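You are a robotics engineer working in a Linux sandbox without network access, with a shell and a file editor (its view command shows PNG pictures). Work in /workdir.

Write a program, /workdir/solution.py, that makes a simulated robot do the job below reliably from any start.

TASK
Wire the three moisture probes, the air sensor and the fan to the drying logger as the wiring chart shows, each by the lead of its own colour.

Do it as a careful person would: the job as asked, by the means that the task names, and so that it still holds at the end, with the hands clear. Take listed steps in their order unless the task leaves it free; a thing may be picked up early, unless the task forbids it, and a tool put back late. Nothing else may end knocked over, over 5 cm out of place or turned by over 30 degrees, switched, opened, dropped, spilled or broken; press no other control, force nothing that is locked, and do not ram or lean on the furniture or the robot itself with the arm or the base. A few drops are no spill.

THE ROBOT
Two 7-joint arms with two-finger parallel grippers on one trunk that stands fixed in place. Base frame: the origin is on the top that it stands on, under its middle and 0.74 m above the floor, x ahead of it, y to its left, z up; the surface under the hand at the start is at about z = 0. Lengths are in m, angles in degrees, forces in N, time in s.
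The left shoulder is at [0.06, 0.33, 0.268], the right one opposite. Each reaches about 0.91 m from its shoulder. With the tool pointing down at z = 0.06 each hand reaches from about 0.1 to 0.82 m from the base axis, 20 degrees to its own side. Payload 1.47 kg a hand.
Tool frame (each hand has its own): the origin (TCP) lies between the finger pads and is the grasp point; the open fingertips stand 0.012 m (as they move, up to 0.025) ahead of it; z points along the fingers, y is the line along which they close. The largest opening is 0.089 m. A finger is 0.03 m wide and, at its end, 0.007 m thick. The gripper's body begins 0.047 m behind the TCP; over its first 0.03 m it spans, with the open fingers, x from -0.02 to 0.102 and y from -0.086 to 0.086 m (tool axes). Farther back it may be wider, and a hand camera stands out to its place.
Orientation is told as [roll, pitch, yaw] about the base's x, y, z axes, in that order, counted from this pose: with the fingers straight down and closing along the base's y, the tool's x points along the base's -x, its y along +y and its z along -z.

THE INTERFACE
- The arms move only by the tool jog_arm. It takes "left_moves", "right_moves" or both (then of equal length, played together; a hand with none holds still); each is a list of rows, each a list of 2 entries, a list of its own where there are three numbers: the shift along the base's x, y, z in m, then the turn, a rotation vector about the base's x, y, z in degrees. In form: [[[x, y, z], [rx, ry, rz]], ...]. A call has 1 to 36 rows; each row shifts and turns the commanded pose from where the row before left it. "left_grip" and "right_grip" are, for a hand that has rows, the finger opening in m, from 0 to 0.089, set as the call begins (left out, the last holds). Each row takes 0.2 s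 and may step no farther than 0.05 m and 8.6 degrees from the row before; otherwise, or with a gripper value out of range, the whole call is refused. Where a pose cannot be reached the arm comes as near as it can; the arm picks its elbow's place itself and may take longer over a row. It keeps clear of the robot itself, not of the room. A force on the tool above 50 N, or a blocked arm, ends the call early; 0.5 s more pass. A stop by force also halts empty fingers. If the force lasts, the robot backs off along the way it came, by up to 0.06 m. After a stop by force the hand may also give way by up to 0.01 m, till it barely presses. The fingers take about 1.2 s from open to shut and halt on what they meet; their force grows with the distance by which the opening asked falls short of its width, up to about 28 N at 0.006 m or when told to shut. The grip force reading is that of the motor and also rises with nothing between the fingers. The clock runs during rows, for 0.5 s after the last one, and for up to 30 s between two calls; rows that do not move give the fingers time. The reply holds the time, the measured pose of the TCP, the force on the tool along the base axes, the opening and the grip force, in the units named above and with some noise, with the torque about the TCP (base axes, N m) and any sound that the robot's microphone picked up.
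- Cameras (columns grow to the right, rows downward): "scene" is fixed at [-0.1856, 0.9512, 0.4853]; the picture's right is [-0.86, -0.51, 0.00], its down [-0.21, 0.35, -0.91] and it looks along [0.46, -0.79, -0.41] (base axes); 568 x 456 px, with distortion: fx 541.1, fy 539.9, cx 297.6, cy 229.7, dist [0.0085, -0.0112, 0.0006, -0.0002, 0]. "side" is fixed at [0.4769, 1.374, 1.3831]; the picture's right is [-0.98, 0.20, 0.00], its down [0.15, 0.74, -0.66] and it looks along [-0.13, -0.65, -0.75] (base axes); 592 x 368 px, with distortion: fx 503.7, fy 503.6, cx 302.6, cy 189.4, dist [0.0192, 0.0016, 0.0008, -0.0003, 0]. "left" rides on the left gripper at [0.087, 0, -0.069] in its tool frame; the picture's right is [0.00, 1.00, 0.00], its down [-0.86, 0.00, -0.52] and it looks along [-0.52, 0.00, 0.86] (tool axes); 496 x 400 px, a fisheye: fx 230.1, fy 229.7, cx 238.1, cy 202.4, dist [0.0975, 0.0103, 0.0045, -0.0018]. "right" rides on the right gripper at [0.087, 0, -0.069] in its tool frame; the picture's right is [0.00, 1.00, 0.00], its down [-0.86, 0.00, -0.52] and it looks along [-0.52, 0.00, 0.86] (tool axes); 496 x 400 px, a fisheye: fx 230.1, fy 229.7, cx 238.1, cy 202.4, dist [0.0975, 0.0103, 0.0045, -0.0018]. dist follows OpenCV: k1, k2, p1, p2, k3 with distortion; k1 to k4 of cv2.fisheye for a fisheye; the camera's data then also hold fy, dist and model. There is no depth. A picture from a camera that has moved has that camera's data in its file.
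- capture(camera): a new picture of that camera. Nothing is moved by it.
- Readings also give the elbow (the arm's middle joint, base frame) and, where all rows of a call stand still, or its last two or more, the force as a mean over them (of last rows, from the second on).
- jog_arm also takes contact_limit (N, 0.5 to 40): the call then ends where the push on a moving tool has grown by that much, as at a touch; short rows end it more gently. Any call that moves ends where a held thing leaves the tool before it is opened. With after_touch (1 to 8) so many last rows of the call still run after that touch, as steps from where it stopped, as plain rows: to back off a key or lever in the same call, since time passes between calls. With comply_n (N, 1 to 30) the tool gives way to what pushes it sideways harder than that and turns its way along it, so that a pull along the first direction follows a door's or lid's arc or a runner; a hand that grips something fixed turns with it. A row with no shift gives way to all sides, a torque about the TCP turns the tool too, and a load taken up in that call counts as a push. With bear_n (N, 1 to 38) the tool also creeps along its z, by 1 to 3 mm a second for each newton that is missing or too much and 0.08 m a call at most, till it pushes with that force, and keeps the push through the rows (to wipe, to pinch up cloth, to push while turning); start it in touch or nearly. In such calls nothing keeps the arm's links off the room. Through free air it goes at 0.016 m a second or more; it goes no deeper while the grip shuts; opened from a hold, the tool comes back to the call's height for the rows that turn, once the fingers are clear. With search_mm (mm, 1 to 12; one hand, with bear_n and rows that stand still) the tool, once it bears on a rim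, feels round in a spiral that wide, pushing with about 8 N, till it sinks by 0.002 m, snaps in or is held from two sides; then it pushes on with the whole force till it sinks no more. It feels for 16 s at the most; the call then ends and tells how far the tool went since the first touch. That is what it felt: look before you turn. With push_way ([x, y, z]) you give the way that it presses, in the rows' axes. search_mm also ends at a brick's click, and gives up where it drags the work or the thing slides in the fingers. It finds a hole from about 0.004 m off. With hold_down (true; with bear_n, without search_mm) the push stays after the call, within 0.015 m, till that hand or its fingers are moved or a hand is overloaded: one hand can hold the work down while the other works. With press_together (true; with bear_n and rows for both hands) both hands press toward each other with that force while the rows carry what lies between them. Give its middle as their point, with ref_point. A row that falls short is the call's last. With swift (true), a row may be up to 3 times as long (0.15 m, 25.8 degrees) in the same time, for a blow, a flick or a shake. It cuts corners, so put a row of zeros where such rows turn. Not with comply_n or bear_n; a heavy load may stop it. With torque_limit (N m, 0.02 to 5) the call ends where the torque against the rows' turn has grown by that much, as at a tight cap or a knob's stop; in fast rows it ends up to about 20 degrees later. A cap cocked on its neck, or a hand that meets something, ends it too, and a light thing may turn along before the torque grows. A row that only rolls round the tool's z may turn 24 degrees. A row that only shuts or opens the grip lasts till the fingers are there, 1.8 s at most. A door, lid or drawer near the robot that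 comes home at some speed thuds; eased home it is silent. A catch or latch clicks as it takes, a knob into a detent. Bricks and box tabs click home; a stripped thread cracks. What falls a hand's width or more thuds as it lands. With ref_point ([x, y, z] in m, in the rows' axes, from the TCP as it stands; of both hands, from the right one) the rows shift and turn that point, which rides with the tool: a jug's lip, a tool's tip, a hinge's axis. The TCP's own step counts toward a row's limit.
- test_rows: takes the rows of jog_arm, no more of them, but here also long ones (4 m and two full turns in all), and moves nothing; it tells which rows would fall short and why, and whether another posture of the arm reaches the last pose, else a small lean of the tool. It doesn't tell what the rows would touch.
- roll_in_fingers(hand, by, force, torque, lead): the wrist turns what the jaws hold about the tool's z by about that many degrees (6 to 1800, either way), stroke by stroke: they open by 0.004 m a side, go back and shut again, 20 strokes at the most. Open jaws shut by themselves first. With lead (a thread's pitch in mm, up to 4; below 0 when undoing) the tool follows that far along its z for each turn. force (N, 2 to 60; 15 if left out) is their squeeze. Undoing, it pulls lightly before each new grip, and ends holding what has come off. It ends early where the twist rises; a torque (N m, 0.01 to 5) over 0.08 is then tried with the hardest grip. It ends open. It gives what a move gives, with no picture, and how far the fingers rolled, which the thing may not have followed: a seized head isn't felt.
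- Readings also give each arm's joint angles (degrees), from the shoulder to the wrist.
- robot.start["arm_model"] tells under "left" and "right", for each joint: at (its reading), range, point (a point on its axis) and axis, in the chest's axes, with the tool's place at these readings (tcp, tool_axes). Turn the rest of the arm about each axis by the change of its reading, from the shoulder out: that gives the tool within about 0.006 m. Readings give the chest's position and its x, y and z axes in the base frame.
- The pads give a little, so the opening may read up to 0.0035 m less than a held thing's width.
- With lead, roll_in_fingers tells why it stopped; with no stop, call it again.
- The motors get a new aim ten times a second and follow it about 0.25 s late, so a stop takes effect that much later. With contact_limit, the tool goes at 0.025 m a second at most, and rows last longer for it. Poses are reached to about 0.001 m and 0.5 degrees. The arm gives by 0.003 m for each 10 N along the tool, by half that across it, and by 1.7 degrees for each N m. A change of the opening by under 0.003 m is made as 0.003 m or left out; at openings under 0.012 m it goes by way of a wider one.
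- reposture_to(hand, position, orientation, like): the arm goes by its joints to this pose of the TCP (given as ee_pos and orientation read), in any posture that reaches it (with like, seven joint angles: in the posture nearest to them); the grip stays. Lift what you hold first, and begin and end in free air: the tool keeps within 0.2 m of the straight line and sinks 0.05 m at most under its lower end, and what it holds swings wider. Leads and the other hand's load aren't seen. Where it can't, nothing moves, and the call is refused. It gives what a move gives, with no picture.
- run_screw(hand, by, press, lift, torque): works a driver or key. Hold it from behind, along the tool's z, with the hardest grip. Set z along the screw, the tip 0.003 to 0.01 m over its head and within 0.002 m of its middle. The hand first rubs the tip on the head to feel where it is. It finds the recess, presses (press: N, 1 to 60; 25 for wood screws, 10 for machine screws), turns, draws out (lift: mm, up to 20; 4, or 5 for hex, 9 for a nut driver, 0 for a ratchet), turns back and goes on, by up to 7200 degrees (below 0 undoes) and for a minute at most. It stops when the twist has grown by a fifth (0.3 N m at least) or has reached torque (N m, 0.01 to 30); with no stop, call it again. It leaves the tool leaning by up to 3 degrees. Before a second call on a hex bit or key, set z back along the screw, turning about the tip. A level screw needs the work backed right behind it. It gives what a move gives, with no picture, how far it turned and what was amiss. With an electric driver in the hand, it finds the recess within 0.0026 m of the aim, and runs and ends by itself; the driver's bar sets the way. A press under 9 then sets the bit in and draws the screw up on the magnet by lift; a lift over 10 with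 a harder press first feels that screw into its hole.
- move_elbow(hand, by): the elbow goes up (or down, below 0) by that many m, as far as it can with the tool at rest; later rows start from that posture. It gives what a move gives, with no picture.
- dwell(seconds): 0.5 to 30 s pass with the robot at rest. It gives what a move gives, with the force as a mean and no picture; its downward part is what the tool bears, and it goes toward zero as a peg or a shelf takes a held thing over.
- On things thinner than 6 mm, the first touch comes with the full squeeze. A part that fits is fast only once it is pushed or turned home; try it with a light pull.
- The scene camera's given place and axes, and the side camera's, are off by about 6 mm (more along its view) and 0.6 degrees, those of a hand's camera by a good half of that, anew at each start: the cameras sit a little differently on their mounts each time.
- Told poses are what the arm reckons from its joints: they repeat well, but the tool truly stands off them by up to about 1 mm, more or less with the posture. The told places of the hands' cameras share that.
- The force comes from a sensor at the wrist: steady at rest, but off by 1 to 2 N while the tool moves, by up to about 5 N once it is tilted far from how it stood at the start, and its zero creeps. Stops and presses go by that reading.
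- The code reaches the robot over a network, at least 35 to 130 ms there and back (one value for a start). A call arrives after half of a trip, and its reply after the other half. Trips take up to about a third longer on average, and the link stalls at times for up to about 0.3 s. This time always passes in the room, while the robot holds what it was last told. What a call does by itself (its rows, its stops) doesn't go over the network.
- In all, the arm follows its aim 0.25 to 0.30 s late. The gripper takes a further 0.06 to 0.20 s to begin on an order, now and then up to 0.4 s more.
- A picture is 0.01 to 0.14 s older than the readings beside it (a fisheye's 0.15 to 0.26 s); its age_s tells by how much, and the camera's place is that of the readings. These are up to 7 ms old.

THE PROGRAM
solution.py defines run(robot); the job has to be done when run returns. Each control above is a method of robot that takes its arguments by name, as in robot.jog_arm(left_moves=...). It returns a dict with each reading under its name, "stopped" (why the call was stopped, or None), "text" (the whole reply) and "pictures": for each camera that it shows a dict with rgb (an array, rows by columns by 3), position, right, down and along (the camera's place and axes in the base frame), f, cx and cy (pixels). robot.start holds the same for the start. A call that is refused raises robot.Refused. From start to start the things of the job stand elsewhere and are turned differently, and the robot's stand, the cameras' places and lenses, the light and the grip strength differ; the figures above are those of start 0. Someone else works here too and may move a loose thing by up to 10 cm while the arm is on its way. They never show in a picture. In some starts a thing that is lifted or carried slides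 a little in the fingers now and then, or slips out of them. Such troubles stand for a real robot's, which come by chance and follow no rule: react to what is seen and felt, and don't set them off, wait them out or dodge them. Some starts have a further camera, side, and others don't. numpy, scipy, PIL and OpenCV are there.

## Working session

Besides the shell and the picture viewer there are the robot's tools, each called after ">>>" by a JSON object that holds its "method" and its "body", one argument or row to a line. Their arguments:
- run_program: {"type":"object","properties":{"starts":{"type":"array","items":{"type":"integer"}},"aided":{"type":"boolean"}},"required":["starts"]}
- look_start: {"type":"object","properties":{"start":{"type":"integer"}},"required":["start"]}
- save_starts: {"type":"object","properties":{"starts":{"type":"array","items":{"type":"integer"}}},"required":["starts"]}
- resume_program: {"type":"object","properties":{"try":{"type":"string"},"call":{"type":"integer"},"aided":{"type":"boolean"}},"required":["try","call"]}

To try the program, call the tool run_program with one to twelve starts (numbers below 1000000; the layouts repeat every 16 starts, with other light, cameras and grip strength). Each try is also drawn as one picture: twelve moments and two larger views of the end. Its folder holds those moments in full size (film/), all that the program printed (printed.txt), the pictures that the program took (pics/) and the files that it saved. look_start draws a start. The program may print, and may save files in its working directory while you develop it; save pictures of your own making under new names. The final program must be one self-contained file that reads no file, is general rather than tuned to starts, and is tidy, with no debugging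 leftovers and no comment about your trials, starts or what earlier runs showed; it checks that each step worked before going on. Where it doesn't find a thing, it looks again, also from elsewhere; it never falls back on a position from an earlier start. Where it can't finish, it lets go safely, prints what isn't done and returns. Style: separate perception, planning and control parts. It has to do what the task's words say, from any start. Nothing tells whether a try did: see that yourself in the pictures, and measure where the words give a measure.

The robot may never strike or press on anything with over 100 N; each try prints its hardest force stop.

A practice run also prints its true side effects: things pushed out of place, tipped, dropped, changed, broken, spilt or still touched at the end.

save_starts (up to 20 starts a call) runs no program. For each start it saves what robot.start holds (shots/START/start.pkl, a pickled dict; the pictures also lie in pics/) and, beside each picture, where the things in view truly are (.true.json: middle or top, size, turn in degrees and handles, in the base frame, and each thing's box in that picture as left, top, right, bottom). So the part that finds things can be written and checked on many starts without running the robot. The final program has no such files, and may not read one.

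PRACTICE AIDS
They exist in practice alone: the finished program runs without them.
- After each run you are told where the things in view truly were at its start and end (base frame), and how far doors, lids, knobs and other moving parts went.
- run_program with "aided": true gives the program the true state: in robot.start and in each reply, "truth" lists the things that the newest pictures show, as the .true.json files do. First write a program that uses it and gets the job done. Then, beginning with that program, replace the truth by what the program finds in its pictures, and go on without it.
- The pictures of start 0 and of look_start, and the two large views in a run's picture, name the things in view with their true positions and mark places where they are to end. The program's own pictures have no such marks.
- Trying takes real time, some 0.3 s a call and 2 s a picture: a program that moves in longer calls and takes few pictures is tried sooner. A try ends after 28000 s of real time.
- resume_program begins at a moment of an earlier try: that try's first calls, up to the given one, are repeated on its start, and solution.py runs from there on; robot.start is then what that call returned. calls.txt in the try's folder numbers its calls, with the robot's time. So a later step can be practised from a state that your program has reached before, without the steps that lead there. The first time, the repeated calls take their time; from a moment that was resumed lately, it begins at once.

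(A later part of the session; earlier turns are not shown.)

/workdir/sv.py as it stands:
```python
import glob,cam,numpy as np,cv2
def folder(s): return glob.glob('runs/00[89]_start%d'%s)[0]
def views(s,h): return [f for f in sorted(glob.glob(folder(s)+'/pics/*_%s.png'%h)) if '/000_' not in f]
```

```bash
cd /workdir && ls && wc -l src/*.py && cat src/head.py src/kinem.py
```

```text
cam.py
exl2.py
exlib.py
k2.py
kin.py
montage.py
pics
pv.py
runs
shots
solution.py
src
start0
summ.py
sv.py
t1.py
t10.py
t11.py
t12.py
t2.py
t3.py
t4.py
t5.py
t6.py
t7.py
t8.py
t9.py
tmp
   96 src/arm.py
   20 src/dev.py
    9 src/head.py
  160 src/kinem.py
  165 src/see1.py
  122 src/see2.py
  130 src/see3.py
  702 total
import math
from dataclasses import dataclass, field

import cv2
import numpy as np
from scipy import ndimage
from scipy.optimize import least_squares
from scipy.spatial.transform import Rotation

# ----------------------------------------------------------------------------
# Geometry and kinematics
# ----------------------------------------------------------------------------
FINGERS_DOWN = np.diag([-1.0, 1.0, -1.0])
UP = np.array([0.0, 0.0, 1.0])


def from_angles(roll, pitch, yaw):
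    return Rotation.from_euler("xyz", [roll, pitch, yaw], degrees=True).as_matrix() @ FINGERS_DOWN


def to_angles(axes):
    return Rotation.from_matrix(axes @ FINGERS_DOWN).as_euler("xyz", degrees=True)


def turn_between(start, end):
    """Rotation vector (degrees, base axes) that takes one set of axes to another."""
    return Rotation.from_matrix(end @ start.T).as_rotvec(degrees=True)


def turned(vector_deg):
    return Rotation.from_rotvec(vector_deg, degrees=True).as_matrix()


def heading(yaw):
    return np.array([math.cos(math.radians(yaw)), math.sin(math.radians(yaw)), 0.0])


def wrap(angle):
    return (angle + 180.0) % 360.0 - 180.0


@dataclass
class Pose:
    p: np.ndarray
    R: np.ndarray

    def shifted(self, by):
        return Pose(self.p + np.asarray(by, float), self.R)

    def at_height(self, z):
        return Pose(np.array([self.p[0], self.p[1], z]), self.R)

    def towards(self, other, share):
        return Pose(self.p + share * (other.p - self.p), turned(share * turn_between(self.R, other.R)) @ self.R)

    def place(self, points):
        return np.asarray(points) @ self.R.T + self.p


def tool_pose(position, yaw=0.0, lean=0.0):
    """Fingers down, the camera behind the heading `yaw`, the hand leaning back by `lean`."""
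    return Pose(np.array(position, float), from_angles(0.0, -lean, yaw))


def subdivide(corners, step=0.04, turn=8.0):
    """Poses along the straight legs between the corners, without the first corner."""
    poses = []
    for a, b in zip(corners, corners[1:]):
        n = max(1, math.ceil(np.linalg.norm(b.p - a.p) / step), math.ceil(np.linalg.norm(turn_between(a.R, b.R)) / turn))
        poses += [a.towards(b, k / n) for k in range(1, n + 1)]
    return poses


class Chain:
    """One arm's joints. Angles are in radians; the methods work on many postures at once."""

    def __init__(self, start, side):
        model = start["arm_model"][side]
        chest, axes = np.array(start["chest position"]), np.array(start["chest axes"])
        self.rest = np.radians(model["at"])
        self.low, self.high = np.radians(model["range"]).T
        self.points = np.array(model["point"]) @ axes + chest
        self.axes = np.array(model["axis"]) @ axes
        self.axes /= np.linalg.norm(self.axes, axis=1, keepdims=True)
        self.tcp = np.array(model["tcp"]) @ axes + chest
        self.tool = (np.array(model["tool_axes"]) @ axes).T
        self.cross = np.cross(np.eye(3), self.axes[:, None, :])
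        self.shoulder = self.points[0]
        self.seeds = np.random.default_rng(0).uniform(-1, 1, (160, 7)) * [1.8, 0.8, 1.4, 0.8, 3.0, 1.2, 3.0]
        self.seeds[:, 3] += 2.2

    def forward(self, q):
        n = len(q)
        R, t = np.tile(np.eye(3), (n, 1, 1)), np.zeros((n, 3))
        points, axes = np.empty((n, 7, 3)), np.empty((n, 7, 3))
        for i, K in enumerate(self.cross):
            points[:, i], axes[:, i] = R @ self.points[i] + t, R @ self.axes[i]
            angle = (q[:, i] - self.rest[i])[:, None, None]
            R = R @ (np.eye(3) + np.sin(angle) * K + (1 - np.cos(angle)) * (K @ K))
            t = points[:, i] - R @ self.points[i]
        return R @ self.tcp + t, R @ self.tool, points, axes

    def solve(self, position, orientation, q, rounds=25):
        """The postures next to q that reach the pose(s), and which of them do."""
        margin = math.radians(5.0)
        q = np.clip(q, self.low + margin, self.high - margin)
        for k in range(rounds + 1):
            p, R, points, axes = self.forward(q)
            twist = Rotation.from_matrix(orientation @ R.transpose(0, 2, 1)).as_rotvec()
            error = np.hstack([position - p, 0.3 * twist])
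            size = np.linalg.norm(error, axis=1)
            if k == rounds or size.max() < 1e-4:
                return q, size < 5e-4
            J = np.concatenate([np.cross(axes, p[:, None] - points), 0.3 * axes], axis=2)
            step = (J @ np.linalg.solve(J.transpose(0, 2, 1) @ J + 1e-4 * np.eye(6), error[..., None]))[..., 0]
            step *= np.minimum(1.0, 0.5 / (np.abs(step).max(axis=1, keepdims=True) + 1e-9))
            q = np.clip(q + step, self.low + margin, self.high - margin)

    def awkwardness(self, q):
        """Grows as the elbow sinks, a joint nears its stop or the wrist straightens."""
        room = np.degrees(np.minimum(q - self.low, self.high - q))
        comfort = np.array([50.0, 25.0, 50.0, 12.0, 20.0, 20.0, 25.0])
        stops = (np.clip(1 - room / comfort, 0, 1) ** 2).sum(axis=1)
        elbow = np.clip(self.shoulder[2] + 0.29 - self.forward(q)[2][:, 3, 2], 0, None)
        straight = np.clip(1 - np.abs(q[:, 5]) / 0.3, 0, 1)
        return 2.0 * stops + 6.0 * elbow + 0.6 * straight + 0.1 * q[:, 2] ** 2 + 0.2 * (q[:, 5] < 0)

    def eased(self, pose, q, stride):
        """Each posture swivelled by at most `stride` to wherever it is least awkward."""
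        p, _, points, axes = self.forward(q)
        swivel = np.linalg.svd(np.concatenate([np.cross(axes, p[:, None] - points), axes], axis=2))[0][:, :, 6]
        tries, reached = self.solve(pose.p, pose.R, np.vstack([q, q + stride * swivel, q - stride * swivel]), 4)
        cost = np.where(reached, self.awkwardness(tries), np.inf).reshape(3, -1)
        cost[1:] += 0.1 * stride
        best, each = cost.argmin(axis=0), np.arange(len(q))
        return tries.reshape(3, -1, 7)[best, each], cost[best, each]

    def postures(self, pose):
        """Distinct postures for a pose."""
        q, reached = self.solve(pose.p, pose.R, self.seeds, 30)
        q = q[reached]
        for stride in (0.4, 0.2) if len(q) else ():
            q = self.eased(pose, q, stride)[0]
        return q[np.unique(np.round(q / 0.35), axis=0, return_index=True)[1]]

    def track(self, poses, q):
        """From one of the postures q at poses[0], the least awkward smooth run through all: (run, cost)."""
        if not len(q):
            return None, np.inf
        runs, worst = q[:, None], self.awkwardness(q)
        total = worst.copy()
        for pose in poses[1:]:
            q, cost = self.eased(pose, self.solve(pose.p, pose.R, runs[:, -1], 6)[0], 0.15)
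            jump = np.abs(q - runs[:, -1]).max(axis=1)
            keep = np.isfinite(cost) & (jump < 0.6)
            if not keep.any():
                return None, np.inf
            runs = np.concatenate([runs, q[:, None]], axis=1)[keep]
            worst, total = np.maximum(worst, cost)[keep], (total + cost + jump)[keep]
        score = 0.5 * worst + 0.5 * total / len(poses)
        return runs[score.argmin()], score.min()

    def route(self, poses):
        """The best smooth run through the poses, with a free choice of the first posture: (run, cost)."""
        ahead, cost = self.track(poses, self.postures(poses[0]))
        if cost < 0.6:
            return ahead, cost
        back, back_cost = self.track(poses[::-1], self.postures(poses[-1]))
        return (back[::-1], back_cost) if back_cost < cost else (ahead, cost)
```

```bash
cd /workdir && cat src/see1.py src/see2.py
```

```text
# ----------------------------------------------------------------------------
# Perception: cameras
# ----------------------------------------------------------------------------
FINGERTIP_ROW = 24  # pixels below the picture's centre at which the fingers begin
PALM_ROW = 140


class View:
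    """A hand camera's picture. `mount` corrects the told place (m) and axes (degrees), in camera axes."""

    def __init__(self, picture, side, opening, mount):
        self.rgb = np.asarray(picture["rgb"], np.float32)
        self.side, self.opening = side, opening
        self.told_place = np.array(picture["position"], float)
        self.told_axes = Rotation.from_matrix(np.array([picture["right"], picture["down"], picture["along"]]).T).as_matrix()
        self.focal = np.array([picture["f"], picture["fy"]], float)
        self.centre = np.array([picture["cx"], picture["cy"]], float)
        self.lens = np.array(picture["dist"], float)
        self.remount(mount)

    def remount(self, mount):
        self.place = self.told_place + self.told_axes @ mount[:3]
        self.axes = self.told_axes @ turned(mount[3:])

    def project(self, points):
        local = (np.asarray(points) - self.place) @ self.axes
        across = np.hypot(local[..., 0], local[..., 1]) + 1e-12
        angle = np.arctan2(across, local[..., 2])
        radius = angle * np.polyval([*self.lens[::-1], 1.0], angle ** 2)
        return local[..., :2] * (radius / across)[..., None] * self.focal + self.centre

    def rays(self, pixels):
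        flat = (np.asarray(pixels, float) - self.centre) / self.focal
        radius = np.linalg.norm(flat, axis=-1) + 1e-12
        angle = radius
        for _ in range(12):
            angle = radius / np.polyval([*self.lens[::-1], 1.0], angle ** 2)
        return np.concatenate([flat * (np.sin(angle) / radius)[..., None], np.cos(angle)[..., None]], -1) @ self.axes.T

    def onto(self, pixels, point, normal=UP):
        rays = self.rays(pixels)
        return self.place + rays * (((point - self.place) @ normal) / (rays @ normal))[..., None]

    def shows(self, pixels):
        """Which pixels lie in the picture and are not taken up by the gripper."""
        u, v = np.moveaxis(pixels - self.centre, -1, 0)
        inside = (pixels >= 2).all(-1) & (pixels[..., 0] < self.rgb.shape[1] - 3) & (np.hypot(u, v) < 1.15 * self.focal[0])
        between_fingers = (np.abs(u) < 900 * self.opening - 4) & (v < PALM_ROW)
        return inside & ((v < FINGERTIP_ROW) | between_fingers)

    def sample(self, points):
        """The colours at a grid of points, and which of the points are in sight."""
        pixels = self.project(points).astype(np.float32)
        return cv2.remap(self.rgb, pixels[..., 0], pixels[..., 1], cv2.INTER_LINEAR), self.shows(pixels)


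def grid(origin, across, down, columns, rows):
    return origin + np.asarray(columns)[None, :, None] * across + np.asarray(rows)[:, None, None] * down


def disc(radius):
    return cv2.getStructuringElement(cv2.MORPH_ELLIPSE, (2 * radius + 1, 2 * radius + 1))


# ----------------------------------------------------------------------------
# Perception: the devices and their sockets
# ----------------------------------------------------------------------------
COLOURS = ("red", "blue", "yellow", "white", "black")
SOCKET_HEIGHT = 0.045
CHART_LEAN = math.radians(22.0)


@dataclass
class Row:
    """The line of the devices' front faces; `ahead` points into the sockets."""
    origin: np.ndarray
    yaw: float

    @property
    def ahead(self):
        return heading(self.yaw)

    @property
    def left(self):
        return heading(self.yaw + 90.0)

    def local(self, points):
        return (np.asarray(points) - self.origin) @ np.array([self.ahead, self.left, UP]).T

    def point(self, ahead, left, height):
        return self.origin + ahead * self.ahead + left * self.left + height * UP


def hole_marks(view, ahead):
    """Pixels of the round dark marks that have a socket's size on a face across `ahead`."""
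    value = cv2.GaussianBlur(view.rgb.max(axis=2), (0, 0), 0.7) + 4.0
    darkness = 1.0 - value / cv2.morphologyEx(value, cv2.MORPH_CLOSE, disc(9))
    labels = ndimage.label(darkness > 0.3)[0]
    marks = []
    for index, box in enumerate(ndimage.find_objects(labels), 1):
        weight = np.where(labels[box] == index, darkness[box], 0.0)
        if not 8 <= np.count_nonzero(weight) <= 300 or weight.max() < 0.42:
            continue
        weight = np.clip(weight - 0.5 * weight.max(), 0.0, None)
        rows, columns = np.nonzero(weight)
        pixels = np.column_stack([columns + box[1].start, rows + box[0].start]).astype(float)
        mark = np.average(pixels, axis=0, weights=weight[rows, columns])
        ray = view.rays(mark)
        if len(pixels) < 6 or ray[2] > -0.2 or ray @ ahead < 0.4 or not view.shows(mark + [0, 5]):
            continue
        middle = view.onto(mark, SOCKET_HEIGHT * UP)
        radii = 2 * np.sqrt(np.linalg.eigvalsh(np.cov(view.onto(pixels, middle, ahead).T, bias=True))[1:])
        angles = np.linspace(0, 2 * np.pi, 16, endpoint=False)[None, :, None]
        ring = view.sample(middle + 0.008 * (np.cos(angles) * np.cross(UP, ahead) + np.sin(angles) * UP))[0].max(axis=2)
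        if 0.002 < radii[0] and radii[1] < min(0.0052, 1.6 * radii[0]) and ring.min() > 0.72 * ring.max():
            marks.append(mark)
    return marks


def fit_row(points):
    """The line across the robot's front on which most of the points lie, and which of them do."""
    best = np.zeros(len(points), bool)
    for yaw in np.arange(-20.0, 20.1, 0.5):
        depth = points @ heading(yaw)
        near = np.abs(depth[:, None] - depth) < 0.007
        if near.sum(axis=1).max() > best.sum():
            best = near[near.sum(axis=1).argmax()]
    slope, x = np.polyfit(points[best, 1], points[best, 0], 1)
    return Row(np.array([x, 0.0, 0.0]), -math.degrees(math.atan(slope))), best


def locate_holes(views):
    """Sockets seen in several views, from left to right, and both cameras' mounts, fitted together."""
    sightings = [(view, mark) for view in views for mark in hole_marks(view, heading(0.0))]
    if len(sightings) < 6:
        return np.empty((0, 3)), {}
    points = np.array([view.onto(mark, SOCKET_HEIGHT * UP) for view, mark in sightings])
    row, on_row = fit_row(points)
    along = row.local(points)[:, 1]
    order = [i for i in np.argsort(-along) if on_row[i]]
    groups = [g for g in np.split(order, np.flatnonzero(np.diff(along[order]) < -0.012) + 1) if len(g) > 1]
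    seen = [(sightings[i], hole) for hole, group in enumerate(groups) for i in group]
    sides = sorted({view.side for view in views})

    def unpack(x):
        return dict(zip(sides, x[:6 * len(sides)].reshape(-1, 6))), x[6 * len(sides):].reshape(-1, 3)

    def misfit(x):
        mounts, holes = unpack(x)
        for view in views:
            view.remount(mounts[view.side])
        slips = [(view.project(holes[hole]) - mark) / 0.4 for (view, mark), hole in seen]
        priors = [mount / [0.003, 0.003, 0.006, 0.35, 0.35, 0.35] for mount in mounts.values()]
        line = holes[:, 0] - np.polyval(np.polyfit(holes[:, 1], holes[:, 0], 1), holes[:, 1])
        return np.concatenate([*slips, *priors, line / 0.0007, (holes[:, 2] - SOCKET_HEIGHT) / 0.0007])

    if len(groups) < 3:
        return np.empty((0, 3)), {}
    first = np.concatenate([np.zeros(6 * len(sides)), *(points[group].mean(axis=0) for group in groups)])
    best = least_squares(misfit, first, loss="soft_l1", x_scale="jac", max_nfev=25).x
    misfit(best)
    mounts, holes = unpack(best)
    return holes, mounts


@dataclass(eq=False)
class Socket:
    mouth: np.ndarray
    device: str
    label: np.ndarray = None
    lead: str = None
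    state: str = "empty"  # "empty", "partly" or "home"


def face_patch(views, row, mouth, half_width, low, high):
    """The face round a socket, at 0.5 mm a pixel, from the nearest view that shows it whole."""
    points = grid(mouth, -row.left, UP, np.arange(-half_width, half_width, 0.0005), np.arange(high, low, -0.0005))
    for view in sorted(views, key=lambda view: np.linalg.norm(view.place - mouth) + abs((view.place - mouth) @ row.left)):
        patch, shown = view.sample(points)
        if shown.all():
            return patch
    return None


def name_sockets(views, row, holes):
    """Each hole with its device: "logger" or the device's colour."""
    sockets = []
    for mouth in holes:
        face, foot = (face_patch(views, row, mouth, 0.012, *span) for span in ((-0.013, -0.007), (-0.038, -0.028)))
        if face is None or foot is None:
            continue
        red, green, blue = np.median(face, axis=(0, 1)) + 5.0
        if red > 1.7 * green:
            device = "red"
        elif blue > 1.7 * red:
            device = "blue"
        elif min(red, green) > 1.5 * blue:
            device = "yellow"
        elif np.count_nonzero(np.linalg.norm(holes - mouth, axis=1) < 0.065) > 1:
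            device = "logger"
        else:
            device = "black" if np.median(foot[..., 1]) < 0.55 * green else "white"
        lettering = face_patch(views, row, mouth, 0.021, 0.010, 0.037) if device == "logger" else None
        sockets.append(Socket(mouth, device, None if lettering is None else glyph(lettering)))
    return sockets


def sockets_complete(sockets):
    devices = sorted(socket.device for socket in sockets if socket.device != "logger" or socket.label is not None)
    return devices == sorted(COLOURS + ("logger",) * len(COLOURS))


# ----------------------------------------------------------------------------
# Perception: the wiring chart
# ----------------------------------------------------------------------------
def glyph(patch):
    """The dark lettering in the middle of a patch, cut out and scaled to a height of 24 pixels."""
    grey = patch.mean(axis=2)
    paper, ink = np.percentile(grey, [65, 2])
    darkness = np.clip((paper - grey) / max(paper - ink, 0.2 * paper), 0.0, 1.0)
    labels, count = ndimage.label(darkness > 0.5)
    height = len(grey)
    letters = [index for index, (rows, _) in enumerate(ndimage.find_objects(labels), 1)
               if 0.35 * height < rows.stop - rows.start < 0.95 * height]
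    if not letters:
        return None
    cut = darkness[ndimage.find_objects(np.isin(labels, letters).astype(int))[0]]
    return cv2.resize(cut, (max(4, round(24 * cut.shape[1] / cut.shape[0])), 24), interpolation=cv2.INTER_AREA)


def likeness(a, b):
    flat = [cv2.GaussianBlur(cv2.resize(g, (24, 24)), (0, 0), 1.2).ravel() for g in (a, b)]
    return np.corrcoef(*flat)[0, 1] - 0.5 * abs(math.log(a.shape[1] / b.shape[1]))


def terminal_dots(sheet):
    """The evenly spaced column of round dots in which the chart's lines end, from the top down."""
    value = sheet.max(axis=2)
    dark = (value < 0.66 * cv2.morphologyEx(value, cv2.MORPH_CLOSE, disc(15))).astype(np.uint8)
    _, _, stats, middles = cv2.connectedComponentsWithStats(cv2.morphologyEx(dark, cv2.MORPH_OPEN, disc(6)))
    dots = middles[(stats[:, 2:4].max(axis=1) < 30)]
    best, column = 6.0, None
    for top in dots:
        for bottom in dots:
            drop = bottom - top
            if 120 < drop[1] < 220 and abs(drop[0]) < 0.25 * drop[1]:
                gaps = np.linalg.norm(np.linspace(top, bottom, len(COLOURS))[:, None] - dots, axis=2)
                if gaps.min(axis=1).max() < best:
                    best, column = gaps.min(axis=1).max(), dots[gaps.argmin(axis=1)]
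    return column


def line_evidence(patch):
    """How much a stretch of one of the chart's lines looks like each of COLOURS."""
    red, green, blue = np.moveaxis(patch / np.percentile(patch, 80, axis=(0, 1)), -1, 0)
    kinds = [red > 1.6 * np.maximum(green, blue), blue > 1.6 * red, green > 1.5 * blue, np.maximum(red, blue) < 0.42]
    shares = [np.median(kind.sum(axis=0)) for kind in kinds]
    return shares[:3] + [3.0 - max(shares), shares[3]]


def read_chart(view, row, logger):
    """The logger's socket for each lead's colour, or None where the picture doesn't settle it."""
    upward = math.cos(CHART_LEAN) * UP + math.sin(CHART_LEAN) * row.ahead
    middle = row.point(0.23, row.local(view.place)[1], 0.17)
    sheet, shown = view.sample(grid(middle, -row.left, -upward, np.arange(-0.35, 0.35, 0.001), np.arange(-0.2, 0.2, 0.001)))
    sheet[~shown] = 0.0
    dots = terminal_dots(sheet)
    if dots is None:
        return None
    down = (dots[-1] - dots[0]) / (len(dots) - 1) / 41.0

    def beside(dot, near, far, half_height):
        pixels = grid(dot, np.array([1.0, 0.0]), down, np.arange(near, far), np.arange(-half_height, half_height + 1))
        return cv2.remap(sheet, pixels.astype(np.float32), None, cv2.INTER_LINEAR)

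    lines = np.array([line_evidence(beside(dot, -42, -26, 11)) for dot in dots])
    entries = [glyph(beside(dot, 18, 80, 19)) for dot in dots]
    if any(entry is None for entry in entries):
        return None
    matches = np.array([[likeness(entry, socket.label) for socket in logger] for entry in entries])
    colours, targets = lines.argmax(axis=1), matches.argmax(axis=1)
    ranked = np.sort(matches, axis=1)
    if len(set(colours)) < len(dots) or len(set(targets)) < len(dots) or (ranked[:, -1] - ranked[:, -2]).min() < 0.08:
        return None
    return {COLOURS[colour]: logger[target] for colour, target in zip(colours, targets)}
```

```bash
cd /workdir && cat src/see3.py src/arm.py src/dev.py pv.py
```

```text
# ----------------------------------------------------------------------------
# Perception: the leads on the table
# ----------------------------------------------------------------------------
BODY_RADIUS, BODY_LENGTH = 0.00725, 0.030
PIN_LENGTH = {colour: 0.0095 if colour == "black" else 0.030 for colour in COLOURS}
TINTS = {"red": (1.0, 0.03), "yellow": (0.36, -0.81), "blue": (-0.21, 0.58)}  # log red/green, blue/green over the table's
LIGHTNESS = {"white": 0.52, "black": -0.7}
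BARE = len(COLOURS)
CLEAN, AMONG_CABLES, COVERED = range(3)


class Shares:
    """A view taken apart: for each pixel, how much of each lead's colour it holds and whether it is bare table."""

    def __init__(self, view):
        self.view = view
        logs = np.log(cv2.GaussianBlur(view.rgb, (0, 0), 0.6) + 6.0)
        smooth = cv2.GaussianBlur(logs, (0, 0), 1.5)
        greenness = smooth[..., 1] - (smooth[..., 0] + smooth[..., 2]) / 2
        table = (greenness > 0.07) & (greenness < 0.22) & (np.abs(smooth[..., 0] - smooth[..., 2]) < 0.25)
        weight = cv2.erode(table.astype(np.float32), disc(2))[..., None]
        sums = cv2.resize(np.dstack([logs * weight, weight]), None, fx=0.25, fy=0.25, interpolation=cv2.INTER_AREA)
        sums = cv2.GaussianBlur(sums, (0, 0), 3) + 0.02 * cv2.GaussianBlur(sums, (0, 0), 12) + 1e-4 * sums.mean(axis=(0, 1))
        logs -= cv2.resize(sums[..., :3] / (sums[..., 3:] + 1e-12), logs.shape[1::-1])
        tint, lightness = logs[..., [0, 2]] - logs[..., 1:2], logs[..., 1]
        strength = np.linalg.norm(tint, axis=2)
        layers = {}
        for colour, pure in TINTS.items():
            along = tint @ pure / np.linalg.norm(pure)
            layers[colour] = np.where(along > 0.86 * strength, along / np.linalg.norm(pure), 0.0)
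        tinted = np.clip((np.max(list(layers.values()), axis=0) - 0.3) / 0.15, 0.0, 1.0)
        for colour, pure in LIGHTNESS.items():
            layers[colour] = (1.0 - tinted) * lightness / pure
        colours = np.clip(np.dstack([layers[colour] for colour in COLOURS]), 0.0, 1.0)
        bare = (colours.max(axis=2) < 0.45) & (cv2.GaussianBlur(strength, (0, 0), 1.0) < 0.11)
        self.layers = np.dstack([colours, bare]).astype(np.float32)

    def at(self, points):
        """The shares at a grid of points (all zero where out of sight)."""
        pixels = self.view.project(points).astype(np.float32)
        shares = cv2.remap(self.layers, pixels[..., 0], pixels[..., 1], cv2.INTER_LINEAR)
        return shares * self.view.shows(pixels)[..., None]

    def around(self, centre, yaw, along, across):
        """The shares on a level patch in a plug's own axes, given in millimetres."""
        return self.at(grid(centre, heading(yaw) / 1000, heading(yaw + 90) / 1000, along, across))


@dataclass
class Plug:
    colour: str
    centre: np.ndarray  # of its body
    yaw: float  # the way its pin points
    score: float
    clutter: int = CLEAN


def plug_template(colour):
    """Weighted marks (along, across, layer, weight) that add up to about 1 on a plug."""
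    own, black = COLOURS.index(colour), COLOURS.index("black")
    parts = [(range(-14, 15, 2), (-5, -2, 2, 5), own, 0.75),
             (range(-14, 15, 4), (-12, -10, 10, 12), own, -0.45),
             ((-21, -19, 18, 20), (-6, 6), own, -0.25),
             ((-21, -19), (-1, 1), black, 0.15),
             ((-30, -34, -38), (0,), own, 0.15),
             ((28, 32, 36), (0,), own, -0.15)]
    return np.array([(a, n, layer, weight / len(along) / len(across))
                     for along, across, layer, weight in parts for a in along for n in across])


def fit_plug(shares, colour, centre, reach, yaws):
    """The plug that fits best within `reach` millimetres of a point."""
    marks, half = plug_template(colour), reach + 45
    span = np.arange(-half, half + 1)
    patch = shares.around(centre, 0.0, span, span)
    layers = marks[:, 2].astype(int)
    best, yaws = np.zeros(2), np.asarray(yaws, float)
    for shifts, turns in ((np.arange(-reach, reach + 1, 2.0), None), (np.arange(-2, 2.1, 0.5), np.arange(-8, 8.1, 2.0))):
        yaws = yaws if turns is None else yaw + turns
        places = (best[0] + shifts + 1j * (best[1] + shifts[:, None])).ravel()
        spots = places[:, None, None] + np.exp(1j * np.radians(yaws))[:, None] * (marks[:, 0] + 1j * marks[:, 1])
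        scores = np.zeros(spots.shape[:2])
        for layer in set(layers):
            some = spots[..., layers == layer]
            scores += ndimage.map_coordinates(patch[..., layer], [some.imag + half, some.real + half], order=1) @ marks[layers == layer, 3]
        place, turn = np.unravel_index(scores.argmax(), scores.shape)
        best, yaw = np.array([places[place].real, places[place].imag]), yaws[turn]
    return Plug(colour, centre + np.append(best, 0.0) / 1000, wrap(yaw), scores.max())


def clutter_at(shares, plug):
    """Whether the fingers can take a plug cleanly, only from above other cables, or not at all."""
    own = COLOURS.index(plug.colour)
    foreign = [layer for layer in range(BARE) if layer != own]
    body = shares.around(plug.centre, plug.yaw, np.arange(-11, 13), np.arange(-4, 5))
    if np.count_nonzero(body[..., foreign].max(axis=2) > 0.55) > 12:
        return COVERED
    clutter = CLEAN
    for side in (-1, 1):
        flank = shares.around(plug.centre, plug.yaw, np.arange(-22, 14), side * np.arange(7, 24))
        flank[:5, :, [own, COLOURS.index("black")]] = 0.0
        taken = (flank[..., :BARE].max(axis=2) > 0.6).astype(np.uint8)
        if cv2.erode(taken, disc(4), borderValue=0).any():
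            return COVERED
        if np.count_nonzero(taken[:14]) > 12:
            clutter = AMONG_CABLES
    return clutter


def find_plugs(shares, colour, centre, reach):
    """The plugs of one colour that lie within `reach` (m) of a point on the table, the best first."""
    span = np.arange(-1000 * reach, 1000 * reach, 2.0)
    centre = np.array([centre[0], centre[1], BODY_RADIUS])
    patch = shares.around(centre, 0.0, span, span)
    solid = cv2.filter2D(patch[..., COLOURS.index(colour)], -1, disc(3) / disc(3).sum())
    on_table = cv2.blur(patch[..., BARE], (35, 35)) > 0.25
    solid = np.where(on_table, solid - 0.5 * cv2.blur(patch[..., COLOURS.index(colour)], (19, 19)), 0.0)
    plugs = []
    for _ in range(8):
        row, column = np.unravel_index(solid.argmax(), solid.shape)
        if solid[row, column] < 0.45:
            break
        plug = fit_plug(shares, colour, centre + np.array([span[column], span[row], 0.0]) / 1000, 12, np.arange(0, 360, 12))
        cv2.circle(solid, (column, row), 9, 0.0, -1)
        if plug.score > 0.55 and all(np.linalg.norm(plug.centre - other.centre) > 0.011 for other in plugs):
            plug.clutter = clutter_at(shares, plug)
            plugs.append(plug)
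    return sorted(plugs, key=lambda plug: -plug.score)


# ----------------------------------------------------------------------------
# Control: the arms
# ----------------------------------------------------------------------------
STILL = [[0.0, 0.0, 0.0], [0.0, 0.0, 0.0]]


class Setback(Exception):
    """A step did not work; the job looks again and goes on from what it finds."""


class Rig:
    """The link to the robot: keeps the newest readings and the sounds heard."""

    def __init__(self, robot):
        self.robot, self.reading, self.sounds = robot, robot.start, []

    def call(self, control, **arguments):
        try:
            self.reading = getattr(self.robot, control)(**arguments)
        except self.robot.Refused as refusal:
            raise Setback(f"{control} was refused: {refusal}") from refusal
        self.sounds += [line for line in self.reading["text"].splitlines() if line.startswith("heard")]
        return self.reading["stopped"]


class Arm:
    def __init__(self, rig, side):
        self.rig, self.side = rig, side
        self.chain = Chain(rig.robot.start, side)
        self.outward = np.sign(self.chain.shoulder[1])
        self.mount = np.zeros(6)
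        self.aim = self.pose

    def read(self, name):
        return np.array(self.rig.reading[f"{self.side}_{name}"], float)

    @property
    def pose(self):
        return Pose(self.read("ee_pos"), from_angles(*self.read("orientation")))

    @property
    def joints(self):
        return np.radians(self.read("joint angles"))

    @property
    def width(self):
        return float(self.read("width"))

    @property
    def force(self):
        return self.read("mean force" if f"{self.side}_mean force" in self.rig.reading else "force")

    def jog(self, *corners, grip=None, rest=0, limit=None):
        """Straight legs through the corners, then `rest` still rows. Tells whether a touch ended it."""
        poses = [self.aim] + subdivide([self.aim, *corners])
        rows = [[(b.p - a.p).tolist(), turn_between(a.R, b.R).tolist()] for a, b in zip(poses, poses[1:])]
        rows += [STILL] * rest
        options = {} if limit is None else {"contact_limit": limit}
        if grip is not None:
            options[f"{self.side}_grip"] = grip
        for first in range(0, len(rows), 36):
            if self.rig.call("jog_arm", **{f"{self.side}_moves": rows[first:first + 36]}, **options):
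                self.aim = self.pose
                return True
        self.aim = poses[-1]
        return False

    def reposture(self, pose, joints):
        stopped = self.rig.call("reposture_to", hand=self.side, position=pose.p.tolist(),
                                orientation=to_angles(pose.R).tolist(), like=np.degrees(joints).tolist())
        self.aim = self.pose if stopped else pose
        if stopped:
            raise Setback(f"the {self.side} arm was stopped: {stopped}")

    def glide(self, poses, run):
        """Along planned poses by the joints, in as few strides as keep the tool on the path."""
        here = 0
        while here < len(poses) - 1:
            for there in range(len(poses) - 1, here, -1):
                passed = self.chain.forward(np.linspace(run[here], run[there], there - here + 1))[0]
                if np.abs(passed - [pose.p for pose in poses[here:there + 1]]).max() < 0.015:
                    break
            self.reposture(poses[there], run[there])
            here = there

    def creep(self, poses, run, limit):
        """Along planned poses, slowly and feeling for a snag. Tells whether one ended it."""
        for here in range(0, len(poses) - 1, 4):
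            there = min(here + 4, len(poses) - 1)
            if self.jog(*poses[here + 1:there + 1], limit=limit):
                return True
            if np.abs(self.joints - run[there]).max() > 0.35 or np.linalg.norm(self.pose.p - self.aim.p) > 0.004:
                self.reposture(poses[there], run[there])
        return False


_LOG = open("log.txt", "w")
def log(*a):
    _LOG.write(" ".join(str(x) for x in a) + "\n"); _LOG.flush()
np.set_printoptions(suppress=True, precision=4, linewidth=200)
_call = Rig.call
_N = [0]
def _logged(self, control, **arguments):
    try:
        out = _call(self, control, **arguments)
    except Setback as e:
        log("   REFUSED", e); raise
    r = self.reading; _N[0] += 1
    h = arguments.get("hand") or ("left" if "left_moves" in arguments else "right")
    extra = {k: v for k, v in arguments.items() if k in ("contact_limit", "left_grip", "right_grip", "bear_n", "search_mm")}
    log("   ", control[:3], h[0], r["time"], r[h + "_ee_pos"], r[h + "_orientation"], "F", r.get(h + "_mean force", r[h + "_force"]), "w", r[h + "_width"],
        np.round(r[h + "_joint angles"]).astype(int).tolist(), extra or "", (r["stopped"] or "")[:110], [l for l in r["text"].split("\n") if l.startswith("heard") or "short" in l] or "")
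    return out
Rig.call = _logged
import json,glob,sys,time
import cv2,numpy as np,montage
from sv import folder,views as vfiles
def loadsrc(*parts):
    g=sys._getframe(1).f_globals
    for p in ('head','kinem')+parts: exec(compile(open('src/%s.py'%p).read(),'src/%s.py'%p,'exec'),g)
def pic(f):
    d=json.load(open(f[:-4]+'.json'));d['rgb']=cv2.imread(f)[...,::-1].copy();return d
np.set_printoptions(suppress=True,precision=4,linewidth=200)
```

```bash
cd /workdir && cat exl2.py | head -150; cat sv.py t9.py t11.py t12.py montage.py; ls runs | head -80; ls runs/010*1 | head
```

```text
def still(n): return [[[0,0,0],[0,0,0]]]*n
def heard(r): return [l for l in r['text'].split('\n') if l.startswith('heard')]
class Arm:
    def __init__(s,robot,h):
        s.r=robot;s.h=h;s.last=robot.start
        import pickle
        s.C=Chain(robot.start if 'arm_model' in robot.start else MODEL,h);s.aim=s.pose()
    def pose(s): return Pose(np.array(s.last[s.h+'_ee_pos']),from_angles(*s.last[s.h+'_orientation']))
    def q(s): return np.radians(s.last[s.h+'_joint angles'])
    def show(s,t=''):
        r=s.last;h=s.h
        print(t,h,r['time'],r[h+'_ee_pos'],r[h+'_orientation'],'F',r.get(h+'_mean force',r[h+'_force']),r[h+'_width'],np.round(r[h+'_joint angles']).astype(int).tolist(),(r['stopped'] or '')[:50],heard(r))
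    def jog(s,corners,rest=0,grip=None,step=0.04,**kw):
        ps=[s.aim]+subdivide([s.aim]+corners,step)
        rows=[[(b.p-a.p).tolist(),turn_between(a.R,b.R).tolist()] for a,b in zip(ps,ps[1:])]+still(rest)
        a={s.h+'_moves':rows,**kw}
        if grip is not None:a[s.h+'_grip']=grip
        s.last=s.r.jog_arm(**a);s.aim=s.pose() if s.last['stopped'] else ps[-1];s.show('jog');return s.last
    def repost(s,pose,q):
        s.last=s.r.reposture_to(hand=s.h,position=pose.p.tolist(),orientation=to_angles(pose.R).tolist(),like=np.degrees(q).tolist());s.aim=pose;s.show('rep');print('      wanted',np.degrees(q).round().astype(int).tolist())
    def carry(s,corners):
        poses=[s.aim]+subdivide([s.aim]+corners);run,c=s.C.track(poses,s.q()[None]);print('carry cost',c)
        i=0
        while i<len(poses)-1:
            for j in range(len(poses)-1,i,-1):
                p=s.C.forward(np.linspace(run[i],run[j],j-i+1))[0]
                if np.abs(p-[a.p for a in poses[i:j+1]]).max()<0.012:break
            s.repost(poses[j],run[j]);i=j
    def snap(s): return s.r.capture(camera=s.h)
    def insert(s,mouth,x_touch,gm=1.5,fmax=26):
        h=s.h;r=s.last;F0=np.array(r[h+'_mean force']);cmd=np.zeros(6)
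        for k in range(50):
            p=np.array(r[h+'_ee_pos']);F=np.array(r[h+'_mean force'])-F0;T=np.array(r[h+'_torque'])
            depth=p[0]-x_touch
            c=np.array(mouth)+[max(depth,0)/2,0,0]
            M=T-np.cross(c-p,F)
            print(k,'d',round(depth*1000,1),(p*1000).round(1),r[h+'_orientation'],'F',F.round(1),'M',M.round(2),'cmd',(cmd[:3]*1000).round(1),cmd[3:].round(1),heard(r))
            if 'snap' in r['text'] or F[0]<-fmax:break
            adv=0.002 if np.hypot(F[1],F[2])<1.5 else 0.0
            d=np.array([adv,0.00035*F[1],0.00035*F[2]]);w=gm*M*[0,1,1]*(depth>0.004)
            d2=d+np.cross(np.radians(w),p-c)
            cmd+=np.r_[d2,w];s.aim=Pose(s.aim.p+d2,turned(w)@s.aim.R)
            r=s.last=s.r.jog_arm(**{h+'_moves':[[list(d2),list(w)]]+still(3)})
np.set_printoptions(suppress=True)
MODEL= {'arm_model': {'left': {'at': [75.47, -24.24, -50.58, 122.49, -19.25, 74.49, -147.17], 'range': [[-175.0, 175.0], [-116.0, 118.0], [-175.0, 175.0], [-3.0, 181.0], [-175.0, 175.0], [-95.0, 178.0], [-175.0, 175.0]], 'point': [[0.06, 0.33, 0.0], [0.06, 0.33, 0.0], [0.0298, 0.4464, 0.2672], [0.0767, 0.4272, 0.2809], [0.3841, 0.2588, 0.2589], [0.3841, 0.2588, 0.2589], [0.4477, 0.2177, 0.1617]], 'axis': [[0.0, 0.0, -1.0], [0.968, 0.2509, 0.0], [0.103, -0.3974, -0.9118], [0.438, 0.8412, -0.3171], [-0.8086, 0.5228, 0.2699], [0.5431, 0.8397, 0.0004], [0.0019, -0.0017, 1.0]], 'slides': [False, False, False, False, False, False, False], 'tcp': [0.4474, 0.218, 0.0119], 'tool_axes': [[-1.0, 0.0011, 0.0019], [0.0011, 1.0, 0.0017], [-0.0019, 0.0017, -1.0]]}, 'right': {'at': [60.61, -23.78, -22.26, 119.83, -8.91, 82.48, -138.69], 'range': [[-175.0, 175.0], [-116.0, 118.0], [-175.0, 175.0], [-3.0, 181.0], [-175.0, 175.0], [-95.0, 178.0], [-175.0, 175.0]], 'point':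 [[0.06, -0.33, 0.0], [0.06, -0.33, 0.0], [0.002, -0.433, 0.2682], [0.0412, -0.404, 0.2877], [0.3119, -0.1824, 0.3186], [0.3119, -0.1824, 0.3186], [0.369, -0.1324, 0.2216]], 'axis': [[0.0, 0.0, 1.0], [-0.8713, 0.4907, 0.0], [-0.1979, -0.3514, 0.9151], [-0.6363, 0.7562, 0.1528], [0.7453, 0.6537, -0.1314], [-0.6595, 0.7517, -0.0008], [0.0002, -0.001, -1.0]], 'slides': [False, False, False, False, False, False, False], 'tcp': [0.369, -0.1326, 0.0718], 'tool_axes': [[-1.0, 0.0009, -0.0002], [0.0009, 1.0, -0.001], [0.0002, -0.001, -1.0]]}}, 'chest position': [0.0001, 0.0002, 0.2681], 'chest axes': [[1.0, 0.0004, 0.0], [-0.0004, 1.0, 0.0], [0.0, 0.0, 1.0]]}
import glob,cam,numpy as np,cv2
def folder(s): return glob.glob('runs/00[89]_start%d'%s)[0]
def views(s,h): return [f for f in sorted(glob.glob(folder(s)+'/pics/*_%s.png'%h)) if '/000_' not in f]
from pv import *
loadsrc('see1')
import pickle
res={}
for s in range(16):
    t=time.time()
    V=[View(pic(f),h,0.089,np.zeros(6)) for h in('left','right') for f in vfiles(s,h)[4:]]
    n=[len(hole_marks(v,heading(0))) for v in V]
    holes,m=locate_holes(V);res[s]=(holes,m)
    print(s,n,len(holes),'x',(holes[:,0]*1000).round(1).min(),(holes[:,0]*1000).round(1).max(),'z',(holes[:,2]*1000).round(1).mean().round(1),'y',(holes[:,1]*1000).round(1),round(time.time()-t,1))
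    print('    ',{k:np.r_[v[:3]*1000,v[3:]].round(2).tolist() for k,v in m.items()})
pickle.dump(res,open('tmp/holes.pkl','wb'))
from pv import *
loadsrc('see1')
import pickle
res=pickle.load(open('tmp/holes.pkl','rb'))
def truth(s):
    T={}
    for f in glob.glob('shots/%d/pics/*.true.json'%s):
        for t in json.load(open(f))['things']:
            if t['name'].endswith('plug'):T[tuple(t['centre'])]=t
    return list(T.values())
if __name__=='__main__':
  D={}
  for s in range(16):
    holes,m=res[s]
    V=[View(pic(f),h,0.089,m[h]) for h in('left','right') for f in vfiles(s,h)[:4]]
    for t in truth(s):
        c=np.array(t['centre']);e=heading(t['yaw']+90);n=np.cross(UP,e)
        v=min(V,key=lambda v:abs(v.place[1]-c[1]))
        im,ok=v.sample(grid(c,e,n,np.arange(-0.08,0.06,0.001),np.arange(-0.04,0.04,0.001)))
        tb=np.median(im.reshape(-1,3),axis=0);col=t['name'].split()[0]
        b=(im[37:44,62:80]/tb).reshape(-1,3).mean(0) if col!='black' else (im[37:44,72:90]/tb).reshape(-1,3).mean(0)
        D.setdefault(col,[]).append(b);D.setdefault('table',[]).append(tb/tb[1]);D.setdefault('tb',[]).append(tb)
        if col!='black':
            D.setdefault('pin',[]).append((im[39:42,92:110]/tb).reshape(-1,3).mean(0));D.setdefault('relief',[]).append((im[39:42,47:52]/tb).reshape(-1,3).mean(0))
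        D.setdefault('im',[]).append(np.clip(im/tb*110,0,255).astype(np.uint8)[...,::-1])
  for k,v in D.items():
    if k!='im':v=np.array(v);print(k,np.percentile(v,[3,50,97],axis=0).round(2).tolist())
  montage.montage(D['im'][:80],'tmp/m.png',10,1.35,['']*80)
from pv import *
loadsrc('see1','see2','see3')
import pickle
from t11 import truth
res=pickle.load(open('tmp/holes.pkl','rb'))
E={};t0=time.time()
for s in range(16):
    holes,m=res[s]
    A=[View(pic(f),h,0.089,m[h]) for h in('left','right') for f in vfiles(s,h)[4:]]
    row=fit_row(holes)[0];so=name_sockets(A,row,holes)
    lg=[k for k in so if k.device=='logger']
    rd=[read_chart(v,row,lg) for v in A[:2]+A[6:8]] if all(k.label is not None for k in lg) else []
    print(s,''.join(k.device[0] if k.device!='black' else 'k' for k in so),[''.join(str(lg.index(r[c])+1) for c in COLOURS) if r else '-' for r in rd])
    V=[Shares(View(pic(f),h,0.089,m[h])) for h in('left','right') for f in vfiles(s,h)[:4]]
    T=truth(s);found=set()
    for v in V:
        for c in COLOURS:
            for p in find_plugs(v,c,[0.30,v.view.place[1]],0.2):
                d=[(np.linalg.norm(np.array(t['centre'])-(0 if c=='black' else 0.01)*heading(t['yaw']+90)-p.centre),i) for i,t in enumerate(T) if t['name'].startswith(c)]
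                dist,i=min(d);t=T[i]
                if dist>0.01 or abs(wrap(p.yaw-t['yaw']-90))>20:print('   false',c,p.centre,round(p.yaw),round(p.score,2),round(dist,3),round(p.centre[1]-v.view.place[1],2));continue
                e=p.centre-(np.array(t['centre'])-(0 if c=='black' else 0.01)*heading(t['yaw']+90))
                if abs(p.centre[1]-v.view.place[1])<0.13:
                    found.add(i);E.setdefault(c,[]).append([e@heading(p.yaw)*1000,e@heading(p.yaw+90)*1000,wrap(p.yaw-t['yaw']-90),p.score])
                    if p.clutter:print('   clutter',c,p.centre,p.clutter)
    for i,t in enumerate(T):
        if i not in found:print('   missed',t['name'],t['centre'])
for c,e in E.items():print(c,np.mean(e,0).round(2),np.std(e,0).round(2),np.min(e,0).round(2),np.max(e,0).round(2))
print(time.time()-t0)
import sys,cv2,numpy as np
def montage(files,out,cols,scale=1.0,labels=None):
    ims=[cv2.imread(f) if isinstance(f,str) else f for f in files]
    ims=[cv2.resize(i,None,fx=scale,fy=scale,interpolation=cv2.INTER_CUBIC if scale>1 else cv2.INTER_AREA) for i in ims]
    H=max(i.shape[0] for i in ims);W=max(i.shape[1] for i in ims)
    rows=(len(ims)+cols-1)//cols
    M=np.zeros((rows*H,cols*W,3),np.uint8)
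    for k,i in enumerate(ims):
        r,c=divmod(k,cols);M[r*H:r*H+i.shape[0],c*W:c*W+i.shape[1]]=i
        t=labels[k] if labels else (files[k][-30:] if isinstance(files[k],str) else str(k))
        cv2.putText(M,t,(c*W+4,r*H+14),0,0.45,(0,255,255),1)
    cv2.imwrite(out,M)
if __name__=='__main__':
    montage(sys.argv[4:],sys.argv[1],int(sys.argv[2]),float(sys.argv[3]))
002_start1
003_start1
004_start1
005_start1
006_start1
007_start1
008_start0
008_start2
008_start3
008_start4
009_start1
009_start10
009_start11
009_start12
009_start13
009_start14
009_start15
009_start5
009_start6
009_start7
009_start8
009_start9
010_start1
010_start10
010_start4
010_start9
calls.txt
film
film.png
log.txt
pics
printed.txt
solution.py
```

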